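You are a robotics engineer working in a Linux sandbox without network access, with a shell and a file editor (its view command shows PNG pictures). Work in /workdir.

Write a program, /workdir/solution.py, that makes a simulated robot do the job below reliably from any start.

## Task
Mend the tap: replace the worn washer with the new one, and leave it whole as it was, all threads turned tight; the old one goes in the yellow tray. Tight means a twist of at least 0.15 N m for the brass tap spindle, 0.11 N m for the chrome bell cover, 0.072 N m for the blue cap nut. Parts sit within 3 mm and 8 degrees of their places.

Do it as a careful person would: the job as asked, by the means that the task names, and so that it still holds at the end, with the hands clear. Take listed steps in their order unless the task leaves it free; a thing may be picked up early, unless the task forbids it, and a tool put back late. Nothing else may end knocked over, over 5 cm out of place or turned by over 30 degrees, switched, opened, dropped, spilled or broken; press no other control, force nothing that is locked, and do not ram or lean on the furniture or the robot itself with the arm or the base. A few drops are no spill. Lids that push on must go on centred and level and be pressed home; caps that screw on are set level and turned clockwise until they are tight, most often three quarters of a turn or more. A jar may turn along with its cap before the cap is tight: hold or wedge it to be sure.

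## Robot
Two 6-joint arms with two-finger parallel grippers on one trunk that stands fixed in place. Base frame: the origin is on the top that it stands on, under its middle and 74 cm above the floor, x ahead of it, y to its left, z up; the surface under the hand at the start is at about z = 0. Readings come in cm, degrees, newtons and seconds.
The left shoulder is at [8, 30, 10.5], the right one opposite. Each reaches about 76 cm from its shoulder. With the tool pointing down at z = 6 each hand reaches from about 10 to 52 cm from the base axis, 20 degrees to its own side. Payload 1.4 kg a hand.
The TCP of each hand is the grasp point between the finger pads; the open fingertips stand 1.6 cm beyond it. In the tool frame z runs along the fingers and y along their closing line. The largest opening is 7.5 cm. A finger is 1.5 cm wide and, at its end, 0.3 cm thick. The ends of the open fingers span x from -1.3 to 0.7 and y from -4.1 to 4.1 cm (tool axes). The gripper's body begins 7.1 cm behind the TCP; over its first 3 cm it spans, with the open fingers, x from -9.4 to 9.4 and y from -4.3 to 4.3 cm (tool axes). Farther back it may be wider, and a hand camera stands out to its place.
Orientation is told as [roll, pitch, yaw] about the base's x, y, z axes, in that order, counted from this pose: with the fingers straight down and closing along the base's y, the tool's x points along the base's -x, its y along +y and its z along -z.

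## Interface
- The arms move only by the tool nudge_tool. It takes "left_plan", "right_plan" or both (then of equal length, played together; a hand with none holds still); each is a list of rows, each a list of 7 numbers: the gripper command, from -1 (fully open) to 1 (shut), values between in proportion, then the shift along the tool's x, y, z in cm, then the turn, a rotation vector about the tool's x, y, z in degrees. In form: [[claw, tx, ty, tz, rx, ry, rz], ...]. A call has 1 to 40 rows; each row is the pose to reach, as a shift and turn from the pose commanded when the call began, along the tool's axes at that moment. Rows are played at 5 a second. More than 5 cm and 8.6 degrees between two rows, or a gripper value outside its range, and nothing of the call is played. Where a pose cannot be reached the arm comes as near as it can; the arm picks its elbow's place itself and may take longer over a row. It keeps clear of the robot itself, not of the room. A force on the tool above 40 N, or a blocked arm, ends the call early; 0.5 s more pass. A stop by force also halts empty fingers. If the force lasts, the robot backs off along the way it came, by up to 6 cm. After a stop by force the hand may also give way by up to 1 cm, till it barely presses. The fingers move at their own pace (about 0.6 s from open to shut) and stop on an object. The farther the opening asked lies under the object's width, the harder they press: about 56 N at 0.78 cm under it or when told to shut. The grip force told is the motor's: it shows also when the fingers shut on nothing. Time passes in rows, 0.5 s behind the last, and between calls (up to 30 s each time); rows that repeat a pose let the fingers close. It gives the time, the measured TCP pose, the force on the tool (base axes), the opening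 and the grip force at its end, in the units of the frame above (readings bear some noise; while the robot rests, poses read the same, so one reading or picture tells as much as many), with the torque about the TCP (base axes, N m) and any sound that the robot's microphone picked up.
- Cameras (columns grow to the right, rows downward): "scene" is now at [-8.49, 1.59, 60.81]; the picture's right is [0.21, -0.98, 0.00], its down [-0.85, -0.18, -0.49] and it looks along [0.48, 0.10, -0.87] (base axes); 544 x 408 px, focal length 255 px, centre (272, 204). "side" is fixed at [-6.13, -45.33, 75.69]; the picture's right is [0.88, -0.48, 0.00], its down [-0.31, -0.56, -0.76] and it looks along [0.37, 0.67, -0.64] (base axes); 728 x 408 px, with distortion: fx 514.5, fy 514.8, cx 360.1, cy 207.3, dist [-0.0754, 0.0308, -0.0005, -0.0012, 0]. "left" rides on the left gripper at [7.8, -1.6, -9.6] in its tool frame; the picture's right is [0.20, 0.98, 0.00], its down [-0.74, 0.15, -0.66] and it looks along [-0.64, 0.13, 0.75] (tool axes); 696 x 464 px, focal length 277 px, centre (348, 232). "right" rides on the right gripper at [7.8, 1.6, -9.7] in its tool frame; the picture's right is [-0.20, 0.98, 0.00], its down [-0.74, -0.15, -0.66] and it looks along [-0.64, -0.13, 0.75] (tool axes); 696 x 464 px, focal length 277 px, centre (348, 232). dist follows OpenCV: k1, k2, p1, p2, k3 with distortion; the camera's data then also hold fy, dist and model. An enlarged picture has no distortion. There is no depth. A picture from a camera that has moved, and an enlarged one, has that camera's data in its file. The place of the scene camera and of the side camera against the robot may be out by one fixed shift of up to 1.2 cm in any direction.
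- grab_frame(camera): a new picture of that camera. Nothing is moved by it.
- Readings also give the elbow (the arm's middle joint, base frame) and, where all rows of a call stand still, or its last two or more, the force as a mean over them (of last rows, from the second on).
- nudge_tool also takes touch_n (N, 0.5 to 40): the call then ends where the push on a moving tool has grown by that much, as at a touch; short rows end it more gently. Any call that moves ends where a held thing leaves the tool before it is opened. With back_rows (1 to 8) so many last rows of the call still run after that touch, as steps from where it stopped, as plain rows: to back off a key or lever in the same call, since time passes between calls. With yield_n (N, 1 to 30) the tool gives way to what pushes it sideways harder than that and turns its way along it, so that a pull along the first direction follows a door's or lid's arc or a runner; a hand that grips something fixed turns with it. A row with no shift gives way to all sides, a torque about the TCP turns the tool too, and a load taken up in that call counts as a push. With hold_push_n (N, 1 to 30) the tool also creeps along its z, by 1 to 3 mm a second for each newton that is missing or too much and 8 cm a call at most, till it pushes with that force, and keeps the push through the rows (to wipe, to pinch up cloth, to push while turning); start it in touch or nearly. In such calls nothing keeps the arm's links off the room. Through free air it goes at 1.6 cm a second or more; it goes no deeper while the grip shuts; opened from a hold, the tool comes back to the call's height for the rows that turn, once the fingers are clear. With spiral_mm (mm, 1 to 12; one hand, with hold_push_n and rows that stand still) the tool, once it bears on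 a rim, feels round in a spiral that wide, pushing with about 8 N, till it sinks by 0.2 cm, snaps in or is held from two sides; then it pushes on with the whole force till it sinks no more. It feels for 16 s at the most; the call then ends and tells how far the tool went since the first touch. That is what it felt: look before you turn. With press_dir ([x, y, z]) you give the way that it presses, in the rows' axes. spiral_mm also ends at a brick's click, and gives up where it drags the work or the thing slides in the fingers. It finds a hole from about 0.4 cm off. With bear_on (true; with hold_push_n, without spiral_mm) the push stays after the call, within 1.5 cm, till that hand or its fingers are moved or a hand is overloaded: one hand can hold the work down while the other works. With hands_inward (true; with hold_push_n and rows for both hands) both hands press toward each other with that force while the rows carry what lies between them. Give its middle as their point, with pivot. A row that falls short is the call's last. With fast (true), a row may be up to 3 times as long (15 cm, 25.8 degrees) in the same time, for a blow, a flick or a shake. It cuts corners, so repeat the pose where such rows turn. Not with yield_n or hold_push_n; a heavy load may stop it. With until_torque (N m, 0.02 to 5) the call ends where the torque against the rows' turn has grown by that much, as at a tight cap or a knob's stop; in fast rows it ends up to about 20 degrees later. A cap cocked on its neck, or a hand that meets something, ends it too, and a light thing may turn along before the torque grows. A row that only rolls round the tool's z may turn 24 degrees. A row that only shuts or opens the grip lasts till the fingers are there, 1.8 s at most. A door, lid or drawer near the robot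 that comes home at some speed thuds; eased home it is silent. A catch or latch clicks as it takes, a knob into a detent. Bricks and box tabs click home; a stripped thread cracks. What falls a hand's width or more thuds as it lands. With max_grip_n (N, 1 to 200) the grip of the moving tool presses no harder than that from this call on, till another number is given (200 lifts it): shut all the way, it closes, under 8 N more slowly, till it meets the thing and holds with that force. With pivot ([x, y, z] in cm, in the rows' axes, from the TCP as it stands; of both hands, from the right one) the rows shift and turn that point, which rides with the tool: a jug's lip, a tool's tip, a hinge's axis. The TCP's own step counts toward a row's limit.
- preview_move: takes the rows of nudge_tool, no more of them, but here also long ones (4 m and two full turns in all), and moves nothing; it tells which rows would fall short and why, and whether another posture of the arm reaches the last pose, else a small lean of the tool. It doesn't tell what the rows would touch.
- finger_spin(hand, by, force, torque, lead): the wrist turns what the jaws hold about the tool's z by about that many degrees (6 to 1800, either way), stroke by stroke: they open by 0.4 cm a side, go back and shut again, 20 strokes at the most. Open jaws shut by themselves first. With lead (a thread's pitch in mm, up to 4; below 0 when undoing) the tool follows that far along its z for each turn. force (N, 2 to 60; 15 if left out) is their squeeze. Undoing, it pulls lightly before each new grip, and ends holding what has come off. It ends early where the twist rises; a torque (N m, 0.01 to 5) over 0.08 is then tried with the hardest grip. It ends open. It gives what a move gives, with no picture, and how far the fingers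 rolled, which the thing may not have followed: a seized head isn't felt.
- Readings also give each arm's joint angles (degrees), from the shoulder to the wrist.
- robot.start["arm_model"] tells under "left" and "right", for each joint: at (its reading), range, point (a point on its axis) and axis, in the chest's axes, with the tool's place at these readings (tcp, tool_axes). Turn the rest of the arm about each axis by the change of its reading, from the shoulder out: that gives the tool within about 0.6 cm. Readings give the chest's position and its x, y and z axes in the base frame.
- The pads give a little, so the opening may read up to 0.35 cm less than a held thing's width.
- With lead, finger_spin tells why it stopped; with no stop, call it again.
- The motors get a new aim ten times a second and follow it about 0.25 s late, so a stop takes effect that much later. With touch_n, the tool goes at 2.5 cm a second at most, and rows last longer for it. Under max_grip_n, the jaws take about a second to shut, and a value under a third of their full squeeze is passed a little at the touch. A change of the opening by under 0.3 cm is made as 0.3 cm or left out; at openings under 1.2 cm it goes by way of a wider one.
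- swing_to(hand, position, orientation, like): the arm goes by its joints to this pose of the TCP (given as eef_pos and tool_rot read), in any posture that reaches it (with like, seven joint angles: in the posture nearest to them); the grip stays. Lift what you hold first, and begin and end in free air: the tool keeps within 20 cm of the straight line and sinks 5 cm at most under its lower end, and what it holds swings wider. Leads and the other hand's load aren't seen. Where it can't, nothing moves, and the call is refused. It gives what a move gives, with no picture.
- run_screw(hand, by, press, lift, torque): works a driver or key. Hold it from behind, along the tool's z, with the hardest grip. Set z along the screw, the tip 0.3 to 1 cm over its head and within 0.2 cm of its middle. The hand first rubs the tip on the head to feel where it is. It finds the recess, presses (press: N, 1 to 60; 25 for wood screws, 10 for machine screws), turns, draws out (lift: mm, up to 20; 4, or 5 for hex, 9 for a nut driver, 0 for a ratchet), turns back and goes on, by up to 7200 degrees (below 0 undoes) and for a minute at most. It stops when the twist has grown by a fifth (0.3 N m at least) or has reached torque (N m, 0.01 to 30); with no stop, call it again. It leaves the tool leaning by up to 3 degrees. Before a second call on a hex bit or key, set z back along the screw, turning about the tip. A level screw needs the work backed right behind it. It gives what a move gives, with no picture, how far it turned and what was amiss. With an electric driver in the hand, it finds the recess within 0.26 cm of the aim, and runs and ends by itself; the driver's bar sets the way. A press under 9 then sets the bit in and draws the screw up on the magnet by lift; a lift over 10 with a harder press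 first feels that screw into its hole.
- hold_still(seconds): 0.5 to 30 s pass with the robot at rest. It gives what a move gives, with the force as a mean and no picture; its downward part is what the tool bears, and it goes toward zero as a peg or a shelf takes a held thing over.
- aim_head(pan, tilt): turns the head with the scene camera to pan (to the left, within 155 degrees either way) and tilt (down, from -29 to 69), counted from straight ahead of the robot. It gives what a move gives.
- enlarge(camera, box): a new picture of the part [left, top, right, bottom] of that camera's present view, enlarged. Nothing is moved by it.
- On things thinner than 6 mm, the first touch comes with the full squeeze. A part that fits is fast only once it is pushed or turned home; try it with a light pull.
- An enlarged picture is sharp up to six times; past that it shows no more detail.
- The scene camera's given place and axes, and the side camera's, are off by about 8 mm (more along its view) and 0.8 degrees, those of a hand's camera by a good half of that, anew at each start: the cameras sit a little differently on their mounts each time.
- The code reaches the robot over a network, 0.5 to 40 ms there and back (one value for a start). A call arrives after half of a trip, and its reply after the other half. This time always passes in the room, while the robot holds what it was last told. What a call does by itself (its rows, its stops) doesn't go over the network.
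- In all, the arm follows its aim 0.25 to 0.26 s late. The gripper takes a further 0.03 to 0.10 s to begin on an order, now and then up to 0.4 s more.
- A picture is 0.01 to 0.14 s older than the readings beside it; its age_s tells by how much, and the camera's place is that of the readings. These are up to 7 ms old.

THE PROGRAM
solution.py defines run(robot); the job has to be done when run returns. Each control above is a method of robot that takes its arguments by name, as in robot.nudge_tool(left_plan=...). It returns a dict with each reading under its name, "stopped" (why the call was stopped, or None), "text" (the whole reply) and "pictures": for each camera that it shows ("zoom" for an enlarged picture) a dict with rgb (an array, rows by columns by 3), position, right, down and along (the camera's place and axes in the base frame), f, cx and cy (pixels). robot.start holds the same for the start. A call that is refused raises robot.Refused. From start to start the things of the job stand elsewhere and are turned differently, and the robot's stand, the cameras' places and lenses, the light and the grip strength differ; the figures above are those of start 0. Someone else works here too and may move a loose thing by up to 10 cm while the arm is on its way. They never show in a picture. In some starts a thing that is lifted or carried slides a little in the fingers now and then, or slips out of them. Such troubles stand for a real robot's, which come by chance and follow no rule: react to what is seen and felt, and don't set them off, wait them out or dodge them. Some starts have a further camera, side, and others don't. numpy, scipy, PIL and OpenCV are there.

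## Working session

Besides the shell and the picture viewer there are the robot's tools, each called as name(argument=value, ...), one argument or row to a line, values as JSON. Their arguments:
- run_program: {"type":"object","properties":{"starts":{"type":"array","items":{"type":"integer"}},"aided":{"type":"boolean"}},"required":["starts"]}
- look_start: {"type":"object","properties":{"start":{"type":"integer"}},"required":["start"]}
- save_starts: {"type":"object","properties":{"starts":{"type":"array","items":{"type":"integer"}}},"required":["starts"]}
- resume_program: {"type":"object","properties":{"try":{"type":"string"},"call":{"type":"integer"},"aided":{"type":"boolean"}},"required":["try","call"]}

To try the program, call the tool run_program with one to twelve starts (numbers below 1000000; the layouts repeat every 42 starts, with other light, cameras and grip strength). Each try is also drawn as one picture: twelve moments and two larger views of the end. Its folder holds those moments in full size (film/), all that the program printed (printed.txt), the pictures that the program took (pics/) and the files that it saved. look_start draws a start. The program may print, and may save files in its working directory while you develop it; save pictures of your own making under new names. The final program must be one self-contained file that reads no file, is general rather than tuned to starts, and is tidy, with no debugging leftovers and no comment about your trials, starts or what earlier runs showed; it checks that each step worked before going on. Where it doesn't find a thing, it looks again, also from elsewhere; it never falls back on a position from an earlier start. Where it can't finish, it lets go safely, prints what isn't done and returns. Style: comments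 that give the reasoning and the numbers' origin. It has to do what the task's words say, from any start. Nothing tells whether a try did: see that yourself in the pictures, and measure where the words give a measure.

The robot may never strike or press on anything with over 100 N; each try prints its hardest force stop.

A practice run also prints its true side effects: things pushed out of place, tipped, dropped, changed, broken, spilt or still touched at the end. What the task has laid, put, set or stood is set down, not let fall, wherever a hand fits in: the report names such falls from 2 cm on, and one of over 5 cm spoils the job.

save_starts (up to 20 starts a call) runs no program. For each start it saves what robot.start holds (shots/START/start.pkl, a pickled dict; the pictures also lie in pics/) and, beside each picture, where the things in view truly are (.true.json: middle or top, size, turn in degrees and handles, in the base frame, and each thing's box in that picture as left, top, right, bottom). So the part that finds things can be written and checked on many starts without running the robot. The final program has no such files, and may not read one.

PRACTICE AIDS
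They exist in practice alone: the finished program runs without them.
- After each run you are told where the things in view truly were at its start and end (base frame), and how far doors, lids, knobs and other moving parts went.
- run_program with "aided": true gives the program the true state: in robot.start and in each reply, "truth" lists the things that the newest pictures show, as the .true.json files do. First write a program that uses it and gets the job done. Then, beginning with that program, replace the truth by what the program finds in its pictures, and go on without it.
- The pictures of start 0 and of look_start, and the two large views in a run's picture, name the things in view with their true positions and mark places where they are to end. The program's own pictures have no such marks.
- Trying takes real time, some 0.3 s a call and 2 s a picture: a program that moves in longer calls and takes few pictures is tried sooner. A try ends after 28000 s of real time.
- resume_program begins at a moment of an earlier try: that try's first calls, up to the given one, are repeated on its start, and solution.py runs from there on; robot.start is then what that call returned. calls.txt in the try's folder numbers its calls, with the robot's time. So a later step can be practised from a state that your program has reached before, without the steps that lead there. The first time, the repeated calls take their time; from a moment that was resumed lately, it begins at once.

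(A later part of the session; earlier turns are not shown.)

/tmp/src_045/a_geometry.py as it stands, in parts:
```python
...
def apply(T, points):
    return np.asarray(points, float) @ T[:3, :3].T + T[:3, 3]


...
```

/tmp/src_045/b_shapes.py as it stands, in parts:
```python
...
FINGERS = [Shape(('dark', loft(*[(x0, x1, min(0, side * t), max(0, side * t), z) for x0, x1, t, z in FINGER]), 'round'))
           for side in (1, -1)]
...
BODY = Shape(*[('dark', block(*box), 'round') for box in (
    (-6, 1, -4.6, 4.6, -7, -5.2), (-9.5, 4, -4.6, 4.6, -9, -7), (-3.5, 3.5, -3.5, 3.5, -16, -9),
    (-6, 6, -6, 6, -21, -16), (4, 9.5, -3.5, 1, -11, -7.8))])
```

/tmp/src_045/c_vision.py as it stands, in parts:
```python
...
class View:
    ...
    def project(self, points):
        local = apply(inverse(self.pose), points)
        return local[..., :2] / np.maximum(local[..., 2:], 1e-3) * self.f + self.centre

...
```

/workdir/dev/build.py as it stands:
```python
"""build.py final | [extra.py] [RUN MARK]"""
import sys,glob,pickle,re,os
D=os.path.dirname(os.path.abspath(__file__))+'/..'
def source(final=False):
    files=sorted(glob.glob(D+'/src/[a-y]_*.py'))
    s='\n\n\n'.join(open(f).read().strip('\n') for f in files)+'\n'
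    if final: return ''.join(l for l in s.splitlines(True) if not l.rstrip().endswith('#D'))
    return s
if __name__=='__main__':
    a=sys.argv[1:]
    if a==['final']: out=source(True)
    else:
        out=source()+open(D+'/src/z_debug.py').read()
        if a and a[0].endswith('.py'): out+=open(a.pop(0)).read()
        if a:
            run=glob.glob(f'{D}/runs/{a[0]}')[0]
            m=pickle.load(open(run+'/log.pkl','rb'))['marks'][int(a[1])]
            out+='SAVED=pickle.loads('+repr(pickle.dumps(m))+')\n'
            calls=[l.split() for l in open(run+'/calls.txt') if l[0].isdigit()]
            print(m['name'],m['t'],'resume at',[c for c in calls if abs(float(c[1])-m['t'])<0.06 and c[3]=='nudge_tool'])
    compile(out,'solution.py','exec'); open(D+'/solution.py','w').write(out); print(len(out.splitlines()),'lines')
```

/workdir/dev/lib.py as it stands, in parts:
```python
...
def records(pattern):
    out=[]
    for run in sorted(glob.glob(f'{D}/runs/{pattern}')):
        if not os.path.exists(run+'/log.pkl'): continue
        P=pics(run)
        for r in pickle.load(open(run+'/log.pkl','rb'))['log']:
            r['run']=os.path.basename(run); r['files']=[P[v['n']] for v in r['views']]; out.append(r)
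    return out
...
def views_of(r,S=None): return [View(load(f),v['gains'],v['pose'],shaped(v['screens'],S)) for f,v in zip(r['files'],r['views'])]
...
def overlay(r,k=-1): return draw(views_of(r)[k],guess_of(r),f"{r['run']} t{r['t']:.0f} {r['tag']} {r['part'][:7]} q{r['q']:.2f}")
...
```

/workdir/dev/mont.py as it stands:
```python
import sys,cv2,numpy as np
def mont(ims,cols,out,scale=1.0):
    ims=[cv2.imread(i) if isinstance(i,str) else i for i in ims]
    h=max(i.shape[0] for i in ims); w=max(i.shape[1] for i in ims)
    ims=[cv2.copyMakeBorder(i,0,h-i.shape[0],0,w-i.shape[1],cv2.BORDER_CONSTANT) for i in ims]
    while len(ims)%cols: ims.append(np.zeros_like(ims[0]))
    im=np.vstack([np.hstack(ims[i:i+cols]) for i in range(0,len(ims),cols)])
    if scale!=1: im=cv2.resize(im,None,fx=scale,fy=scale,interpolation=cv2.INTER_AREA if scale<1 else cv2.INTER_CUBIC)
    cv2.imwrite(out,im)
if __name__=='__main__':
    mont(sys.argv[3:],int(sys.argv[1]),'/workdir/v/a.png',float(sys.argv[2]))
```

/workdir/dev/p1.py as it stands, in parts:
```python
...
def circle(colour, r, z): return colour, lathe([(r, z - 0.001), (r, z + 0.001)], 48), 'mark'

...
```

run_program(
  starts=[85,87,89,90,91,92,93,94],
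  aided=true,
)

```text
start 85: the program ran to its end; ended at 1980 s after 1179 calls; force stops 0; side effects: none; picture: runs/045_start85/film.png
truly, at the start (base frame, cm): tap in its holder middle [29.8, 9.6, 3.6], turned -108.0 degrees; new washer middle [25.3, 42.7, 2.2], turned -73.0 degrees; chrome cross handle middle [29.9, 9.6, 12.7], turned -108.0 degrees; chrome bell cover middle [29.9, 9.6, 8.6], turned -108.0 degrees; blue cap nut middle [29.9, 9.6, 14.2], turned -108.0 degrees; canilla scrap top [36.8, -9.7, 0.4], turned -88.0 degrees; yellow tray middle [36.8, -9.7, 0.9], turned -88.0 degrees; grey parts tray middle [30.6, 49.5, 0.9], turned -73.0 degrees; tap leaflet middle [57.7, 11.8, 13.3], turned -89.0 degrees
truly, at the end (base frame, cm): tap in its holder middle [29.8, 9.6, 3.6], turned -108.0 degrees; new washer middle [51.0, 39.3, 1.7], turned -34.0 degrees; chrome cross handle middle [37.1, 23.1, 0.6], turned 174.0 degrees; brass tap spindle middle [28.3, 24.0, 3.8], turned 77.0 degrees; chrome bell cover middle [17.0, 3.6, 2.4], turned 59.0 degrees; blue cap nut middle [15.4, 6.8, 0.9], turned -167.0 degrees; worn washer middle [36.2, -9.2, 2.1], turned -121.0 degrees; canilla scrap top [36.8, -9.7, 0.4], turned -88.0 degrees; grey parts tray middle [30.6, 49.5, 0.9], turned -73.0 degrees; tap leaflet middle [57.8, 11.9, 13.3], turned -89.0 degrees; yellow tray middle [36.8, -9.7, 0.9], turned -88.0 degrees
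Trying again: injected drop.
Trying again: injected drop.
Trying again: injected drop.
Trying again: injected drop.
Trying again: the handle is out of reach.
Trying again: injected drop.
Trying again: the bell cover is not where it was.
Trying again: the bell cover is not where it was.
Trying again: the bell cover is not where it was.
Trying again: injected drop.
Trying again: injected drop.
Trying again: the fingers missed the spindle.
Trying again: the fingers missed the spindle.
Trying again: the spindle is not where it was.
Trying again: the spindle is not where it was.
Trying again: injected drop.
Trying again: injected drop.
Trying again: injected drop.
Trying again: the fingers missed the new washer.
The tap is mended.

start 87: the program ran to its end; ended at 1400 s after 643 calls; force stops 0; side effects: none; picture: runs/045_start87/film.png
truly, at the start (base frame, cm): tap in its holder middle [24.5, 9.0, 3.6], turned -104.0 degrees; new washer middle [25.8, 30.6, 2.2], turned -87.0 degrees; chrome cross handle middle [24.6, 8.9, 12.7], turned -104.0 degrees; chrome bell cover middle [24.6, 8.9, 8.6], turned -104.0 degrees; blue cap nut middle [24.6, 8.9, 14.2], turned -104.0 degrees; canilla scrap top [31.7, -14.4, 0.4], turned -68.0 degrees; grey parts tray middle [32.5, 36.0, 0.9], turned -87.0 degrees; yellow tray middle [31.7, -14.4, 0.9], turned -68.0 degrees; tap leaflet middle [57.6, 8.9, 13.3], turned -90.0 degrees
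truly, at the end (base frame, cm): 
Trying again: injected drop.
Trying again: injected drop.
Trying again: injected drop.
Trying again: injected drop.
Trying again: injected drop.
Trying again: the bell cover is not where it was.
Trying again: the fingers missed the bell cover.
Trying again: the hand did not get to its place.
Trying again: the hand did not get to its place.
Trying again: the bell cover is not where it was.
Trying again: the bell cover is not where it was.
Trying again: the bell cover is not where it was.
Giving up: the bell cover is not where it was. Not done: stress bell cover 0; stress bell cover 1; take off the spindle; stress spindle 0; stress spindle 1; put the worn washer in the yellow tray; stress new washer 0; stress new washer 1.

start 89: the program ran to its end; ended at 3313 s after 1224 calls; force stops 0; side effects: none; picture: runs/045_start89/film.png
truly, at the start (base frame, cm): tap in its holder middle [26.8, 2.2, 3.6], turned -104.0 degrees; new washer middle [30.9, 28.3, 2.2], turned -94.0 degrees; chrome cross handle middle [26.9, 2.2, 12.7], turned -104.0 degrees; chrome bell cover middle [26.9, 2.2, 8.6], turned -104.0 degrees; blue cap nut middle [26.9, 2.2, 14.2], turned -104.0 degrees; canilla scrap top [44.2, -18.4, 0.4], turned -103.0 degrees; grey parts tray middle [38.3, 32.8, 0.9], turned -94.0 degrees; yellow tray middle [44.2, -18.4, 0.9], turned -103.0 degrees; tap leaflet middle [63.5, 9.5, 13.3], turned -90.0 degrees
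truly, at the end (base frame, cm): tap in its holder middle [26.8, 2.2, 3.6], turned -104.0 degrees; new washer middle [30.9, 28.3, 2.2], turned -94.0 degrees; chrome cross handle middle [20.7, 14.9, 0.6], turned 2.0 degrees; brass tap spindle middle [15.0, -11.0, 0.9], turned -77.0 degrees; chrome bell cover middle [13.9, -15.3, 2.4], turned -15.0 degrees; blue cap nut middle [14.3, 8.7, 0.9], turned 16.0 degrees; worn washer middle [27.6, 2.0, 7.5], turned -106.0 degrees; canilla scrap top [44.2, -18.4, 0.4], turned -103.0 degrees; grey parts tray middle [38.3, 32.8, 0.9], turned -94.0 degrees; yellow tray middle [44.2, -18.4, 0.9], turned -103.0 degrees
Trying again: injected drop.
Trying again: the fingers missed the cap nut.
Trying again: injected drop.
Trying again: injected drop.
Trying again: stopped in row 6 (left hand): the held thing left the tool; the commanded pose is now the measured one.
Trying again: injected drop.
Trying again: injected drop.
Trying again: stopped in row 14 (left hand): the held thing left the tool; the commanded pose is now the measured one.
Trying again: injected drop.
Trying again: injected drop.
Trying again: the spindle is out of reach.
Trying again: the spindle is not where it was.
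Trying again: the spindle is out of reach.
Trying again: the spindle is out of reach.
Trying again: the spindle is out of reach.
Trying again: the spindle is not where it was.
Trying again: the spindle is out of reach.
Giving up: the spindle is out of reach. Not done: stress spindle 0; stress spindle 1; put the worn washer in the yellow tray; stress new washer 0; stress new washer 1.

start 90: the program ran to its end; ended at 257 s after 150 calls; force stops 0; side effects: canilla nut on the floor; picture: runs/045_start90/film.png
truly, at the start (base frame, cm): tap in its holder middle [29.1, 15.6, 3.6], turned -96.0 degrees; new washer middle [22.1, 43.1, 2.2], turned -89.0 degrees; chrome cross handle middle [29.3, 15.6, 12.7], turned -96.0 degrees; brass tap spindle middle [29.3, 15.6, 10.2], turned -96.0 degrees; chrome bell cover middle [29.3, 15.6, 8.6], turned -96.0 degrees; blue cap nut middle [29.3, 15.6, 14.2], turned -96.0 degrees; canilla scrap top [34.0, -2.9, 0.4], turned -55.0 degrees; tap leaflet middle [53.6, 20.3, 13.3], turned -90.0 degrees; grey parts tray middle [29.0, 48.1, 0.9], turned -89.0 degrees; yellow tray middle [34.0, -2.9, 0.9], turned -55.0 degrees
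truly, at the end (base frame, cm): tap in its holder middle [29.1, 15.6, 3.6], turned -96.0 degrees; new washer middle [22.1, 43.1, 2.2], turned -89.0 degrees; chrome cross handle middle [29.3, 15.6, 12.7], turned -96.0 degrees; brass tap spindle middle [29.3, 15.6, 10.2], turned -96.0 degrees; chrome bell cover middle [29.3, 15.6, 8.6], turned -96.0 degrees; blue cap nut middle [47.7, 68.8, -73.0], turned 165.0 degrees; canilla scrap top [34.0, -2.9, 0.4], turned -55.0 degrees; grey parts tray middle [29.0, 48.1, 0.9], turned -89.0 degrees; tap leaflet middle [53.6, 20.3, 13.3], turned -90.0 degrees; yellow tray middle [34.0, -2.9, 0.9], turned -55.0 degrees
Trying again: injected drop.
Giving up: the cap nut is nowhere to be seen in reach. Not done: stress cap nut 0; stress cap nut 1; take off the handle; stress handle 0; stress handle 1; take off the bell cover; stress bell cover 0; stress bell cover 1; take off the spindle; stress spindle 0; stress spindle 1; put the worn washer in the yellow tray; stress new washer 0; stress new washer 1.

start 91: the program ran to its end; ended at 689 s after 426 calls; force stops 0; side effects: none; picture: runs/045_start91/film.png
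truly, at the start (base frame, cm): tap in its holder middle [28.7, 16.3, 3.6], turned -95.0 degrees; new washer middle [30.8, 35.8, 2.2], turned -83.0 degrees; chrome cross handle middle [28.8, 16.3, 12.7], turned -95.0 degrees; brass tap spindle middle [28.8, 16.3, 10.2], turned -95.0 degrees; chrome bell cover middle [28.8, 16.3, 8.6], turned -95.0 degrees; blue cap nut middle [28.8, 16.3, 14.2], turned -95.0 degrees; canilla scrap top [36.5, -9.2, 0.4], turned -104.0 degrees; grey parts tray middle [37.1, 41.5, 0.9], turned -83.0 degrees; yellow tray middle [36.5, -9.2, 0.9], turned -104.0 degrees; tap leaflet middle [62.8, 21.0, 13.3], turned -89.0 degrees
truly, at the end (base frame, cm): tap in its holder middle [28.7, 16.3, 3.6], turned -95.0 degrees; new washer middle [30.8, 35.8, 2.2], turned -83.0 degrees; chrome cross handle middle [18.0, 22.4, 0.6], turned -5.0 degrees; brass tap spindle middle [28.8, 16.3, 10.2], turned -95.0 degrees; chrome bell cover middle [28.8, 16.3, 8.6], turned -95.0 degrees; blue cap nut middle [16.5, 10.2, 0.9], turned 122.0 degrees; canilla scrap top [36.5, -9.2, 0.4], turned -104.0 degrees; grey parts tray middle [37.1, 41.5, 0.9], turned -83.0 degrees; yellow tray middle [36.5, -9.2, 0.9], turned -104.0 degrees; tap leaflet middle [62.8, 21.0, 13.3], turned -89.0 degrees
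Trying again: injected drop.
Trying again: stopped in row 26 (left hand): the held thing left the tool; the commanded pose is now the measured one.
Trying again: injected drop.
Trying again: stopped in row 4 (left hand): the held thing left the tool; the commanded pose is now the measured one.
Trying again: injected drop.
Trying again: the handle is out of reach.
Trying again: the handle is out of reach.
Giving up: the handle is nowhere to be seen in reach. Not done: stress handle 0; stress handle 1; take off the bell cover; stress bell cover 0; stress bell cover 1; take off the spindle; stress spindle 0; stress spindle 1; put the worn washer in the yellow tray; stress new washer 0; stress new washer 1.

start 92: the program ran to its end; ended at 494 s after 175 calls; force stops 0; side effects: none; picture: runs/045_start92/film.png
truly, at the start (base frame, cm): tap in its holder middle [25.7, -3.1, 3.6], turned -128.0 degrees; new washer middle [30.9, 26.6, 2.2], turned -90.0 degrees; chrome cross handle middle [25.8, -3.2, 12.7], turned -128.0 degrees; chrome bell cover middle [25.8, -3.2, 8.6], turned -128.0 degrees; blue cap nut middle [25.8, -3.2, 14.2], turned -128.0 degrees; canilla scrap top [40.1, -22.7, 0.4], turned -116.0 degrees; grey parts tray middle [37.9, 31.5, 0.9], turned -90.0 degrees; yellow tray middle [40.1, -22.7, 0.9], turned -116.0 degrees; tap leaflet middle [62.7, 0.2, 13.3], turned -91.0 degrees
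truly, at the end (base frame, cm): tap in its holder middle [25.7, -3.1, 3.6], turned -128.0 degrees; new washer middle [30.9, 26.6, 2.2], turned -90.0 degrees; chrome cross handle middle [25.8, -3.2, 12.7], turned -128.0 degrees; chrome bell cover middle [25.8, -3.2, 8.6], turned -128.0 degrees; blue cap nut middle [10.9, -26.1, 1.0], turned 85.0 degrees; canilla scrap top [40.1, -22.7, 0.4], turned -116.0 degrees; grey parts tray middle [37.9, 31.5, 0.9], turned -90.0 degrees; yellow tray middle [40.1, -22.7, 0.9], turned -116.0 degrees
Trying again: injected drop.
Trying again: the cap nut is out of reach.
Trying again: the cap nut is out of reach.
Trying again: the cap nut is out of reach.
Trying again: the cap nut is out of reach.
Trying again: the cap nut is out of reach.
Trying again: the cap nut is out of reach.
Trying again: the cap nut is out of reach.
Giving up: the cap nut is out of reach. Not done: stress cap nut 0; stress cap nut 1; take off the handle; stress handle 0; stress handle 1; take off the bell cover; stress bell cover 0; stress bell cover 1; take off the spindle; stress spindle 0; stress spindle 1; put the worn washer in the yellow tray; stress new washer 0; stress new washer 1.

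start 93: the program ran to its end; ended at 230 s after 144 calls; force stops 0; side effects: canilla nut on the floor; picture: runs/045_start93/film.png
truly, at the start (base frame, cm): tap in its holder middle [18.6, 5.2, 3.6], turned -77.0 degrees; new washer middle [26.8, 31.7, 2.2], turned -86.0 degrees; chrome cross handle middle [18.8, 5.2, 12.7], turned -77.0 degrees; chrome bell cover middle [18.8, 5.2, 8.6], turned -77.0 degrees; blue cap nut middle [18.8, 5.2, 14.2], turned -77.0 degrees; canilla scrap top [33.1, -15.8, 0.4], turned -66.0 degrees; grey parts tray middle [33.5, 37.2, 0.9], turned -86.0 degrees; yellow tray middle [33.1, -15.8, 0.9], turned -66.0 degrees; tap leaflet middle [58.5, 9.5, 13.3], turned -90.0 degrees
truly, at the end (base frame, cm): tap in its holder middle [18.6, 5.2, 3.6], turned -77.0 degrees; new washer middle [26.8, 31.7, 2.2], turned -86.0 degrees; chrome cross handle middle [18.8, 5.2, 12.7], turned -77.0 degrees; brass tap spindle middle [18.8, 5.2, 10.2], turned -77.0 degrees; chrome bell cover middle [18.8, 5.2, 8.6], turned -77.0 degrees; blue cap nut middle [-114.2, -24.3, -73.0], turned 141.0 degrees; canilla scrap top [33.1, -15.8, 0.4], turned -66.0 degrees; grey parts tray middle [33.5, 37.2, 0.9], turned -86.0 degrees; yellow tray middle [33.1, -15.8, 0.9], turned -66.0 degrees; tap leaflet middle [58.5, 9.5, 13.3], turned -90.0 degrees
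Trying again: injected drop.
Giving up: the cap nut is nowhere to be seen in reach. Not done: stress cap nut 0; stress cap nut 1; take off the handle; stress handle 0; stress handle 1; take off the bell cover; stress bell cover 0; stress bell cover 1; take off the spindle; stress spindle 0; stress spindle 1; put the worn washer in the yellow tray; stress new washer 0; stress new washer 1.

start 94: the program ran to its end; ended at 460 s after 144 calls; force stops 0; side effects: none; picture: runs/045_start94/film.png
truly, at the start (base frame, cm): tap in its holder middle [15.8, 4.6, 3.6], turned -148.0 degrees; new washer middle [26.6, 32.2, 2.2], turned -80.0 degrees; chrome cross handle middle [15.8, 4.4, 12.7], turned -148.0 degrees; chrome bell cover middle [15.8, 4.4, 8.6], turned -148.0 degrees; blue cap nut middle [15.8, 4.4, 14.2], turned -148.0 degrees; canilla scrap top [39.5, -17.2, 0.4], turned -97.0 degrees; grey parts tray middle [32.6, 38.3, 0.9], turned -80.0 degrees; yellow tray middle [39.5, -17.2, 0.9], turned -97.0 degrees; tap leaflet middle [58.5, 9.5, 13.3], turned -90.0 degrees
truly, at the end (base frame, cm): tap in its holder middle [15.8, 4.6, 3.6], turned -148.0 degrees; new washer middle [26.6, 32.2, 2.2], turned -80.0 degrees; chrome cross handle middle [15.9, 4.4, 12.7], turned -147.0 degrees; brass tap spindle middle [15.8, 4.4, 10.2], turned -148.0 degrees; chrome bell cover middle [15.8, 4.4, 8.6], turned -148.0 degrees; blue cap nut middle [-0.5, -19.4, 0.9], turned 162.0 degrees; canilla scrap top [39.5, -17.2, 0.4], turned -97.0 degrees; grey parts tray middle [32.6, 38.3, 0.9], turned -80.0 degrees; yellow tray middle [39.5, -17.2, 0.9], turned -97.0 degrees; tap leaflet middle [58.5, 9.5, 13.3], turned -90.0 degrees
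Trying again: injected drop.
Trying again: the hand did not get to its place.
Trying again: the hand did not get to its place.
Trying again: the hand did not get to its place.
Trying again: the hand did not get to its place.
Trying again: the hand did not get to its place.
Trying again: the hand did not get to its place.
Trying again: the hand did not get to its place.
Giving up: the hand did not get to its place. Not done: stress cap nut 0; stress cap nut 1; take off the handle; stress handle 0; stress handle 1; take off the bell cover; stress bell cover 0; stress bell cover 1; take off the spindle; stress spindle 0; stress spindle 1; put the worn washer in the yellow tray; stress new washer 0; stress new washer 1.
```

```bash
cd /workdir && f(){ grep -E "MARK|STOP|approach|DROP|GAVE|CHECK|TRUE|loose|closed|push|site|SHORT" runs/045_start$1/out.txt | awk -v a=$2 -v b=$3 '$1>=a && $1<=b' | sed 's/np.float64//; s/array//' | cut -c1-140; }; grep DROP runs/045_start87/out.txt | tail -1; f 87 780 1400 | tail -52
```

```text
 827.3 DROPPED bell cover [32.71 13.99 16.22]
 796.9 site bell cover [ 19.44 -11.18   0.  ] 0 0
 809.7 loose bell cover q 0.77 [-0.   -0.01 -0.02  0.06  0.01 -0.  ]
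 809.7    CHECK bell cover err [ 18.62 -11.21  -6.02] true [0.  0.  8.6] tilt 0.52 0 at [24.6, 8.9, 8.6] yaw 37.11 0.0
 809.7 MARK 12 stress bell cover 0 
 809.7 approach 1.5 6.0 ((-72.40000000000002), ([ 0.06, -0.2 , -0.98]))
 813.6 loose bell cover q 0.77 [-0.   -0.03 -0.05  0.1  -0.07 -0.  ]
 813.6 approach 1.5 6.0 ((-72.3), ([ 0.06, -0.2 , -0.98]))
 820.8 closed bell cover 4.3
 822.2    CHECK bell cover err [ 18.52 -11.11  -3.56] true [0.  0.  8.6] tilt 0.23 0 at [24.6, 8.9, 8.6] yaw 37.03 0.0
 827.3 DROPPED bell cover [32.71 13.99 16.22]
 827.3 MARK 13 mishap injected drop
1018.8    TRUE bell cover ([24.6, 8.9, 8.6], 0, -104.0)
1018.8    CHECK bell cover err [15.95 18.01 -5.87] true [0.  0.  8.6] tilt 90.34 0 at [24.6, 8.9, 8.6] yaw 129.31 0.0
1018.8 approach 1.5 6.0 ((25.900765750759113), ([ 0.16,  0.08, -0.98]))
1041.6 loose bell cover q 0.37 [ 0.02  0.01 -0.03  0.    0.1   0.42]
1041.6 loose bell cover q 0.43 [ 0.02 -0.01 -0.02 -0.    0.34 -0.44]
1041.6 MARK 14 mishap the bell cover is not where it was
1056.5    TRUE bell cover ([24.6, 8.9, 8.6], 0, -104.0)
1056.5    CHECK bell cover err [15.52 18.49 -5.5 ] true [0.  0.  8.6] tilt 157.37 0 at [24.6, 8.9, 8.6] yaw 103.41 0.0
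1056.5 approach 1.5 6.0 ((-6.2), ([ 0.56, -0.06, -0.83]))
1077.4 loose bell cover q 0.46 [ 0.01  0.   -0.    0.03 -1.06  0.  ]
1077.4 approach 1.5 6.0 ((-5.200000000000001), ([ 0.56, -0.05, -0.83]))
1089.5 closed bell cover 0.0
1089.5 MARK 15 mishap the fingers missed the bell cover
1092.7 approach 0.98 6.0 ((-20.2), ([ 0.52, -0.19, -0.83]))
1095.2 loose bell cover q 0.48 [-0.02  0.   -0.01 -0.1   1.66 -0.  ]
1095.2 approach 1.5 6.0 ((-19.0), ([ 0.53, -0.18, -0.83]))
1101.7 loose bell cover q 0.49 [-0.04 -0.01 -0.   -1.04  2.28 -0.  ]
1101.7 approach 1.5 6.0 ((-19.4), ([ 0.53, -0.19, -0.83]))
1107.4 MARK 16 mishap the hand did not get to its place
1110.4 approach 0.98 6.0 ((10.600000000000001), ([ 0.55,  0.1 , -0.83]))
1113.6 loose bell cover q 0.51 [ 0.01  0.   -0.    0.07 -0.08  0.  ]
1113.6 approach 1.5 6.0 ((11.300000000000002), ([ 0.55,  0.11, -0.83]))
1119.5 MARK 17 mishap the hand did not get to its place
1122.7 approach 0.98 6.0 ((-33.7), ([ 0.47, -0.31, -0.83]))
1126.6 loose bell cover q 0.44 [-0.   -0.   -0.01 -0.    0.7  -0.36]
1126.6 loose bell cover q 0.44 [ 0.02 -0.   -0.01  0.02 -0.21  0.  ]
1126.6 MARK 18 mishap the bell cover is not where it was
1216.9    TRUE bell cover ([24.6, 8.9, 8.6], 0, -104.0)
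1216.9    CHECK bell cover err [17.46 10.5  -6.21] true [0.  0.  8.6] tilt 112.05 0 at [24.6, 8.9, 8.6] yaw 79.57 0.0
1216.9 approach 1.5 6.0 ((-23.84071299855331), ([ 0.39, -0.17, -0.91]))
1264.4 loose bell cover q 0.32 [ 0.    0.    0.   -0.   -0.07  0.4 ]
1264.4 loose bell cover q 0.35 [ 0.03  0.07 -0.    0.   -0.09 -2.32]
1264.4 MARK 19 mishap the bell cover is not where it was
1361.1    TRUE bell cover ([24.6, 8.9, 8.6], 0, -104.0)
1361.1    CHECK bell cover err [17.45 10.47 -6.2 ] true [0.  0.  8.6] tilt 111.92 0 at [24.6, 8.9, 8.6] yaw 78.79 0.0
1361.1 approach 1.5 6.0 ((-6.616198128537249), ([ 0.17, -0.02, -0.98]))
1382.0 loose bell cover q 0.35 [-0.05  0.13 -0.01  0.    0.14  0.26]
1382.0 loose bell cover q 0.35 [ 0.02  0.01  0.01  0.   -0.27  2.64]
1382.0 MARK 20 mishap the bell cover is not where it was
1382.0 GAVE UP the bell cover is not where it was
```

```bash
cd /workdir && python3 dev/lib.py 4 0.55 045_start87:loose:bell:1040:1078:1 045_start87:loose:bell:1095:1096:0 045_start87:loose:bell:1382:1383:0 045_start87:find:bell:820:1020:0 2>&1 | tail -1; grep -E "suspects|find bell" runs/045_start87/out.txt | awk '$1>827 && $1<1020' | sed 's/np.float64//g; s/array//g' | cut -c1-170 | head -24
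```

```text
36
 832.0 suspects bell cover scene [(([39.71,  5.19]), 11.4), (([44.71,  2.59]), 11.2), (([23.71, 33.99]), 10.2), (([18.51, 14.59]), 9.5), (([26.31, 14.39]), 7.8)]
 832.0 find bell cover q 0.37 [-2.53 -0.09  0.04 -0.   -0.02 -0.78]
 832.0 find bell cover q 0.52 [-0.11 -0.12 -0.   -0.   -3.93  3.43]
 832.0 find bell cover q 0.59 [-0.15  1.46  0.02 -0.   -0.03 -2.29]
 832.0 find bell cover q 0.74 [-0.51  1.49  0.    0.   -0.27  0.09]
 832.0 find bell cover q 0.33 [-1.55 -0.28 -0.02 -0.    0.12 -2.51]
 832.0 find bell cover q 0.46 [ 1.61  1.43  0.04  0.01 -0.    0.  ]
 832.0 find bell cover q 0.25 [0.07 0.33 0.01 0.   0.03 0.31]
 832.0 suspects bell cover left [(([36.51,  6.99]), 24.7), (([41.51, 25.99]), 19.6), (([46.71, 10.19]), 14.5), (([27.51, 13.99]), 13.8), (([46.11, 28.59]), 13.3)]
 832.0 find bell cover q 0.24 [ 0.56 -0.05  0.   -0.    0.04  0.96]
 832.0 find bell cover q 0.29 [ 0.18 -0.69 -0.01  0.05  1.39  0.  ]
 832.0 find bell cover q 0.24 [-0.51 -0.45  0.03  0.   -0.03  1.46]
 832.0 find bell cover q 0.52 [ 2.28  0.21  0.11 -0.   -0.35 -0.96]
 832.0 find bell cover q 0.21 [-0.94  0.61  0.03 -0.   -0.12 -0.24]
 832.0 find bell cover q 0.2 [-0.59  0.15 -0.   -0.   -0.06 -2.18]
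 832.0 find bell cover q 0.38 [ 1.64  0.76 -0.05 -0.    0.18  3.93]
 925.4 suspects bell cover scene [(([36.31,  9.79]), 20.5), (([41.51, 25.79]), 17.3), (([44.71, 20.99]), 17.0), (([45.91, 28.59]), 10.9), (([18.51, 14.59]), 9.8)]
 925.4 find bell cover q 0.28 [-0.25 -0.05  0.   -0.   -0.04 -0.33]
 925.4 find bell cover q 0.47 [-1.61  0.02 -0.03 -0.    2.87  3.23]
 925.4 find bell cover q 0.36 [-1.14  1.32  0.06  0.   -0.09  0.64]
 925.4 find bell cover q 0.48 [ 0.73  2.17  0.08 -0.    2.36  0.51]
 925.4 find bell cover q 0.32 [-2.4  -1.08 -0.    0.   -0.3   1.58]
 925.4 find bell cover q 0.49 [-0.59 -1.05 -0.04  0.    0.04  1.71]
 925.4 find bell cover q 0.46 [ 1.53  1.49  0.04  0.   -0.   -0.  ]
```

View /workdir/v/a.png

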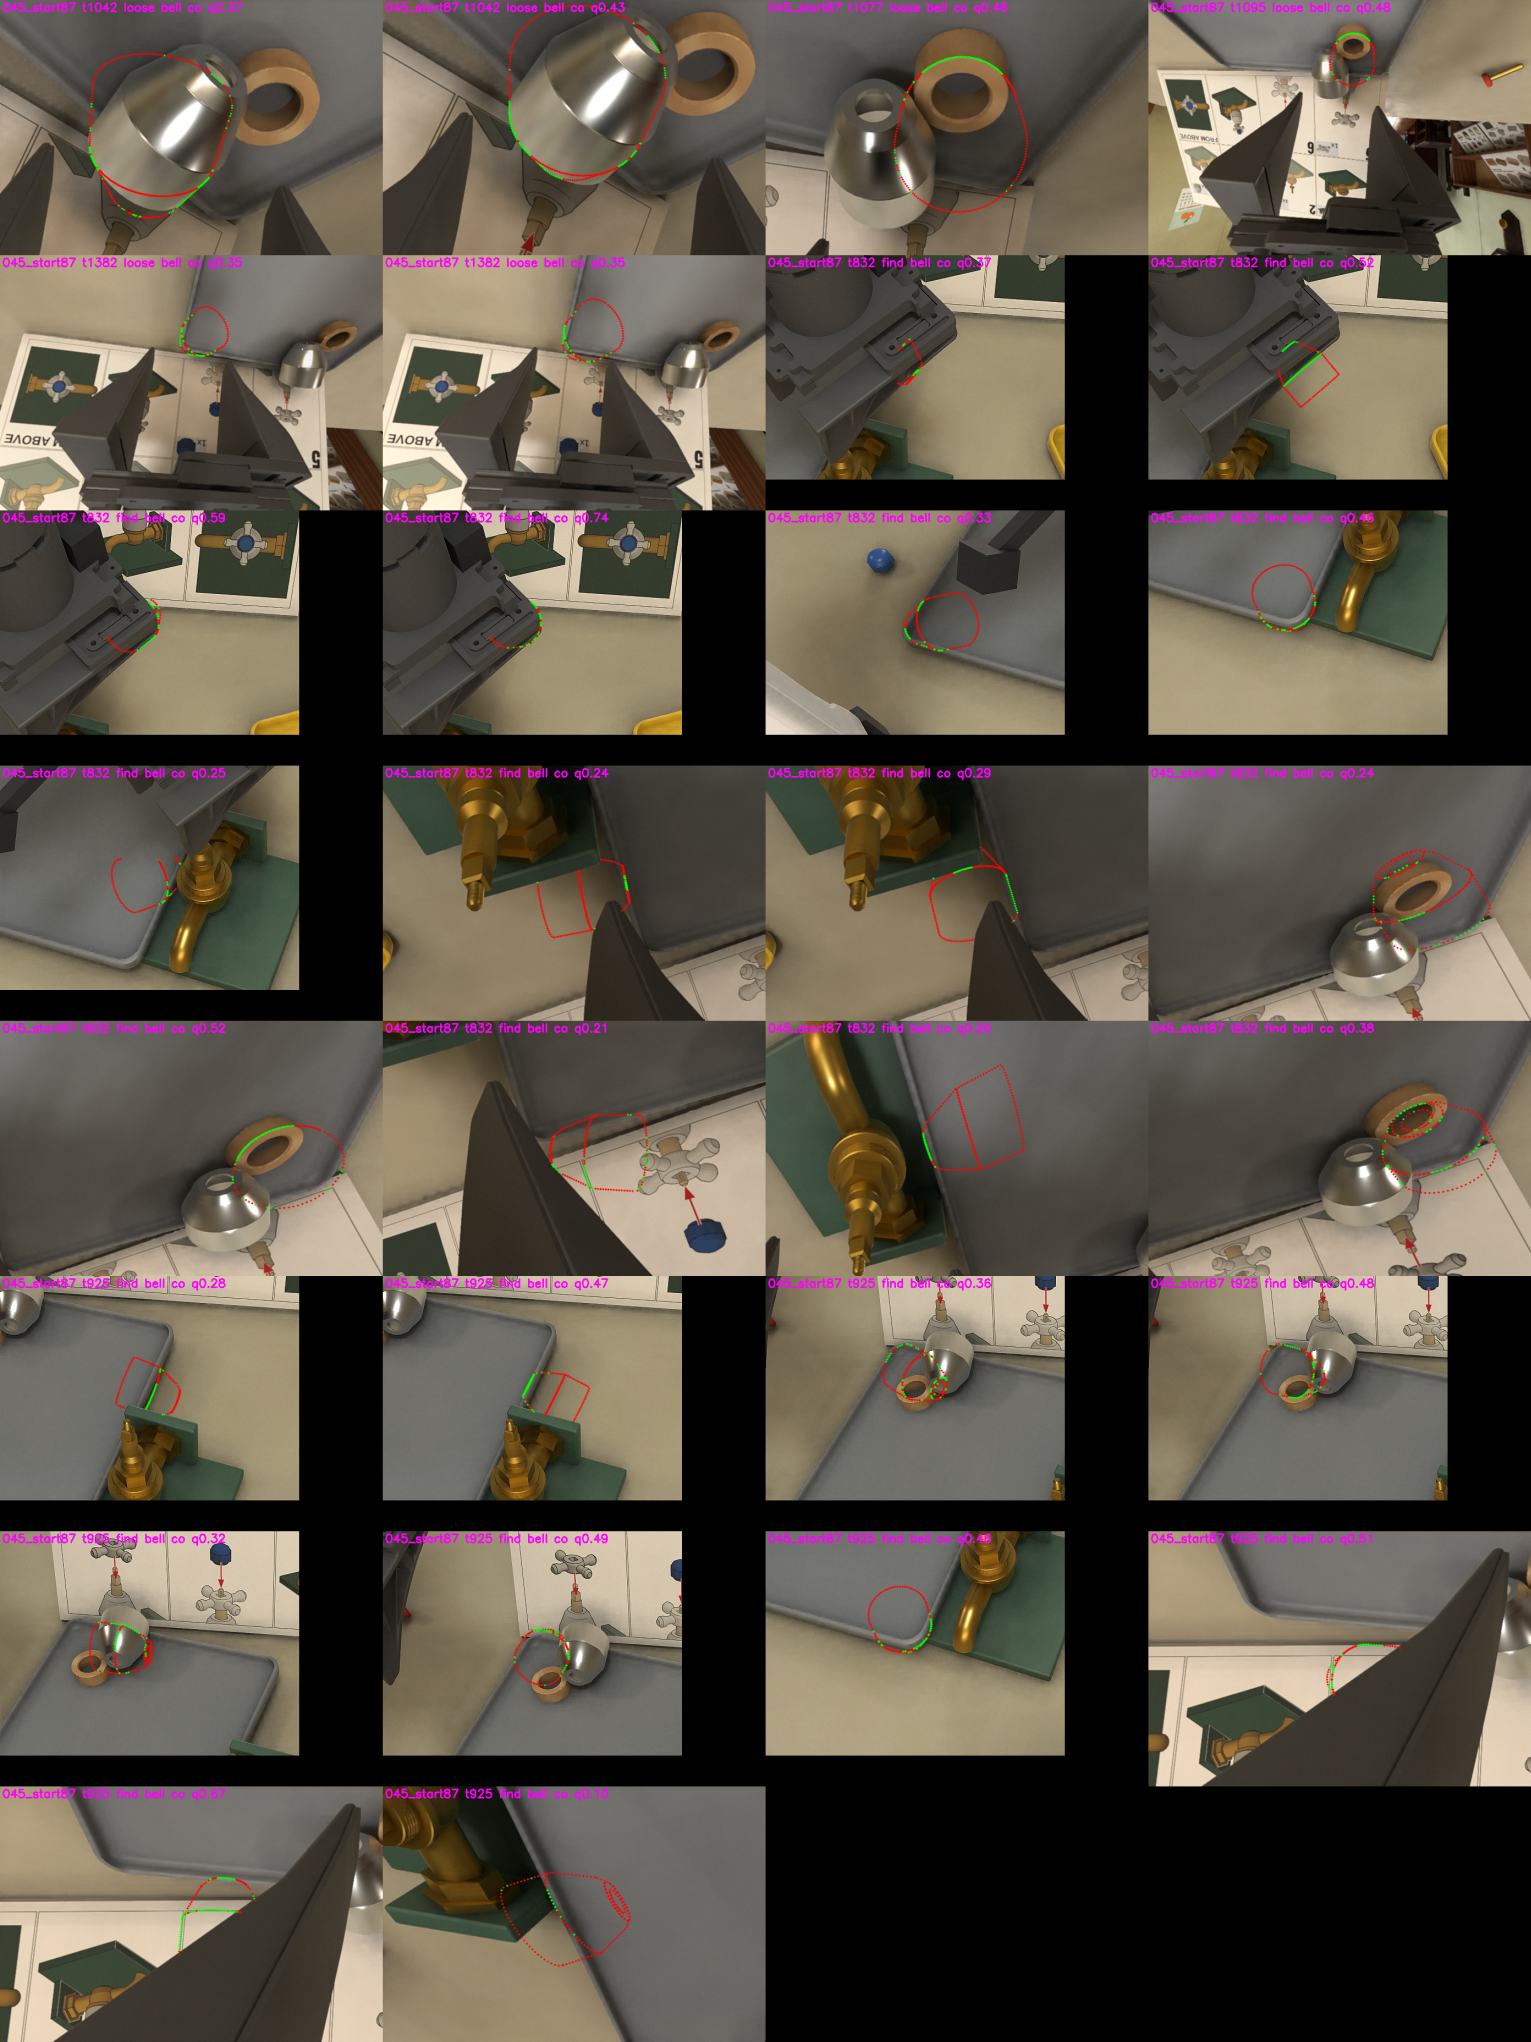

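```bash
cd /workdir/dev && python3 - <<'E'
from lib import *
R=[r for r in records('045_start87') if r['tag']=='find' and r['part'].startswith('bell')]
R2=[r for r in records('045_start8[59]') if r['tag']=='suspects']
ims=[]
for r in [R[1],R[4]]+[r for r in R2 if 'scene' in r['files'][0] or 1][:14]:
    v=views_of(r)[0]
    if not any(s is BODY for s,_ in v.screens): continue
    im=np.asarray(v.picture['rgb'])[:,:,::-1].copy(); im=cv2.resize(im,None,fx=2,fy=2)
    for s,T in v.screens:
        if s is BODY or s in FINGERS:
            for p in v.project(apply(T,s.cloud)): cv2.circle(im,tuple(np.round(p*2).astype(int)),1,(0,255,0) if s is BODY else (255,0,255),-1)
            if s is BODY: c=v.project(apply(T,-8*Z))*2
    if len(ims)>=2:
        c=np.clip(c.astype(int),[200,150],[888,666]); im=cv2.resize(im[c[1]-150:c[1]+150,c[0]-200:c[0]+200],(1088,816))
    ims.append(im)
mont(ims[:6],3,D+'/v/a.png',0.5)
E
```

```text
(no output)
```

View /workdir/v/a.png

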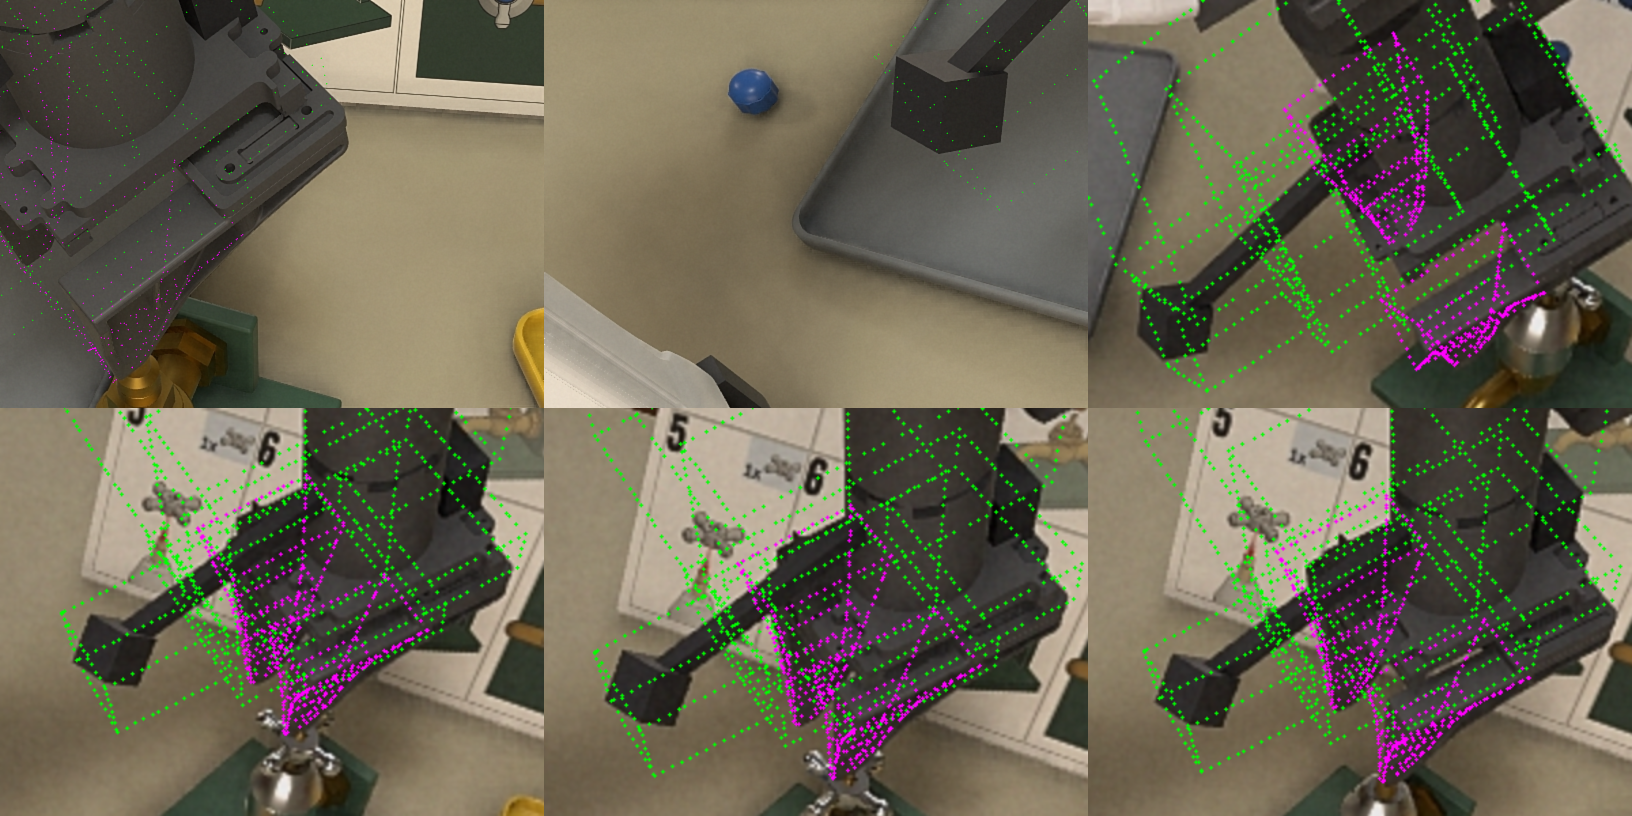

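```bash
cd /workdir && f(){ grep -E "MARK|STOP|approach|DROP|GAVE|TRUE|loose|closed|push|site|SHORT|CHECK" runs/045_start$1/out.txt | awk -v a=$2 -v b=$3 '$1>=a && $1<=b' | sed 's/np.float64//; s/array//; s/err.*tilt/tilt/' | cut -c1-120; }; T=$(grep DROP runs/045_start89/out.txt | tail -1 | awk '{print $1}'); f 89 $T 4000 | head -36; echo; T=$(grep DROP runs/045_start91/out.txt | tail -1 | awk '{print $1}'); f 91 $T 4000 | head -12; echo; grep -h "left the tool" -B3 runs/045_start{89,91}/out.txt | grep -v MARK | cut -c1-130
```

```text
1297.9 DROPPED spindle [27.69  2.55 11.06]
1297.9 MARK 21 mishap injected drop
1532.6    TRUE spindle ([15.0, -11.0, 0.9], 99, -77.0)
1532.6    CHECK spindle tilt 0.2 99 at [15.0, -11.0, 0.9] yaw 88.27 27.0
1532.6 approach 0 None False
1532.6 MARK 22 mishap the spindle is out of reach
1841.2    TRUE spindle ([15.0, -11.0, 0.9], 99, -77.0)
1841.2    CHECK spindle tilt 13.07 99 at [15.0, -11.0, 0.9] yaw -174.47 27.0
1841.2 approach 0.6 4.2 ((-9.400000000000002), ([ 0.61, -0.1 , -0.79]))
1884.2 loose spindle q 0.17 [-0.01  0.07  0.01 -0.82  0.06  2.58]
1884.2 loose spindle q 0.16 [0.01 0.03 0.02 0.06 0.33 0.11]
1884.2 MARK 23 mishap the spindle is not where it was
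2109.2    TRUE spindle ([15.0, -11.0, 0.9], 99, -77.0)
2109.2    CHECK spindle tilt 0.05 99 at [15.0, -11.0, 0.9] yaw 95.24 27.0
2109.2 approach 0 None False
2109.2 MARK 24 mishap the spindle is out of reach
2387.1    TRUE spindle ([15.0, -11.0, 0.9], 99, -77.0)
2387.1    CHECK spindle tilt 0.09 99 at [15.0, -11.0, 0.9] yaw 95.89 27.0
2387.1 approach 0 None False
2387.1 MARK 25 mishap the spindle is out of reach
2710.3    TRUE spindle ([15.0, -11.0, 0.9], 99, -77.0)
2710.3    CHECK spindle tilt 0.12 99 at [15.0, -11.0, 0.9] yaw 96.29 27.0
2710.3 approach 0 None False
2710.3 MARK 26 mishap the spindle is out of reach
2997.6    TRUE spindle ([15.0, -11.0, 0.9], 99, -77.0)
2997.6    CHECK spindle tilt 12.95 99 at [15.0, -11.0, 0.9] yaw -173.84 27.0
2997.6 approach 0.17 4.2 ((-8.8), ([ 0.61, -0.09, -0.79]))
3064.3 loose spindle q 0.19 [-0.02  0.06 -0.   -0.81 -0.59  2.96]
3064.3 loose spindle q 0.18 [ 0.    0.15 -0.05 -1.94 -0.78 -0.25]
3064.3 MARK 27 mishap the spindle is not where it was
3249.6    TRUE spindle ([15.0, -11.0, 0.9], 99, -77.0)
3249.6    CHECK spindle tilt 0.21 99 at [15.0, -11.0, 0.9] yaw 87.92 27.0
3249.6 approach 0 None False
3249.6 MARK 28 mishap the spindle is out of reach
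3249.6 GAVE UP the spindle is out of reach

 488.9 DROPPED handle [25.26 17.84 15.83]
 488.9 MARK 10 mishap injected drop
 492.9    TRUE handle ([18.0, 22.4, 0.6], 0, -5.0)
 492.9    CHECK handle tilt 20.99 0 at [18.0, 22.4, 0.6] yaw 95.94 90.0
 492.9 approach 0 None False
 492.9 MARK 11 mishap the handle is out of reach
 530.7    TRUE handle ([18.0, 22.4, 0.6], 0, -5.0)
 530.7    CHECK handle tilt 0.0 0 at [18.0, 22.4, 0.6] yaw 92.51 90.0
 530.7 approach 0 None False
 530.7 MARK 12 mishap the handle is out of reach
 664.2    TRUE handle ([18.0, 22.4, 0.6], 0, -5.0)
 664.2 GAVE UP the handle is nowhere to be seen in reach

 675.0    CHECK handle err [-0.19 -0.61 -0.03] true [-9.84  0.58  3.1 ] tilt 9.35 15 at [21.0, 10.1, 3.1] yaw 132.17 46.0
 675.0 hold [0.25 0.28 0.7 ] -9.09 14
 675.0 site handle [15.94 -4.25  0.  ] 0 0
 675.0 STOP stopped in row 6 (left hand): the held thing left the tool; the commanded pose is now the measured one
--
1024.4    CHECK bell cover err [0.29 0.18 0.07] true [  9.53 -10.45   4.6 ] tilt 0.86 1 at [21.1, -10.7, 4.6] yaw 116.82 72.0
1024.4 hold [-0.04  0.06 -0.15] 13.73 14
1024.4 site bell cover [15.85 -5.83  0.  ] 0 0
1024.4 STOP stopped in row 14 (left hand): the held thing left the tool; the commanded pose is now the measured one
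--
 253.9    CHECK cap nut err [ 0.44 -0.44  0.97] true [ 30.42 -20.57   3.3 ] tilt 0.19 1 at [11.9, -16.3, 3.3] yaw 110.06 -180.0
 253.9 hold [-0.06 -0.08  0.07] 37.53 12
 253.9 site cap nut [14.26 12.71  0.  ] 60 1
 253.9 STOP stopped in row 26 (left hand): the held thing left the tool; the commanded pose is now the measured one
--
 417.5 on tap handle q 0.86 [-0.01  0.01  0.02  0.04 -0.06 -0.67]
 426.8 closed handle 2.45
 429.3 site handle [22.27  3.04  0.  ] 0 0
 429.3 STOP stopped in row 4 (left hand): the held thing left the tool; the commanded pose is now the measured one
 429.3 SOUND thud 431.5
```

```bash
cd /workdir && grep -E "suspects" runs/045_start89/out.txt | awk '$1>1297 && $1<1540' | sed 's/np.float64//g; s/array//g; s/[][(),]//g' | cut -c1-170 | head; cd dev; python3 - <<'E'
from lib import *
R=[r for r in records('045_start89') if r['tag']=='suspects' and r['t']>1297][:1]
F=[r for r in records('045_start89') if r['tag']=='find' and 1297<r['t']<1533]
F=sorted(F,key=lambda r:-r['q'])[:4]
G=[r for r in records('045_start89') if r['tag']=='find' and 1297<r['t']<1533 and np.linalg.norm(r['first'][:2,3]-[15,-11])<7][:3]
mont([np.asarray(views_of(R[0])[0].picture['rgb'])[:,:,::-1].copy()]+[overlay(r) for r in F+G],4,D+'/v/a.png',0.65)
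E
```

```text
1302.3 suspects spindle scene  42.69 -13.45 5.5  49.49 -15.05 4.5  40.69 -21.65 3.4  17.89 -10.25 1.4
1302.3 suspects spindle left  42.69 -12.65 5.8 17.69 -9.85 3.8  49.49 -14.65 2.7
1354.2 suspects spindle scene  42.69 -13.45 5.8  49.49 -15.25 4.7  40.69 -21.65 3.6  17.89 -10.25 1.3
1354.2 suspects spindle left  42.69 -11.45 8.3  41.49 -22.05 5.6
1399.7 suspects spindle scene  42.69 -13.65 5.0  49.29 -15.05 3.8  40.89 -21.65 2.9 -11.11  40.95 0.2 -18.31  27.55 0.2
1399.7 suspects spindle left  40.29 -19.45 5.6
1436.3 suspects spindle scene  42.69 -13.65 5.1  49.29 -15.05 3.9  40.89 -21.65 3.0 -11.11  40.95 0.2 -18.31  27.55 0.2
1436.3 suspects spindle left  42.09 -12.25 6.6 17.29 -9.85 3.4  44.49 -19.85 1.0
1487.5 suspects spindle scene  42.69 -13.65 5.3  49.29 -15.05 4.0  40.89 -21.65 3.0 -11.11  40.95 0.2 -19.91  32.55 0.2
1487.5 suspects spindle left  42.69 -10.65 9.8
```

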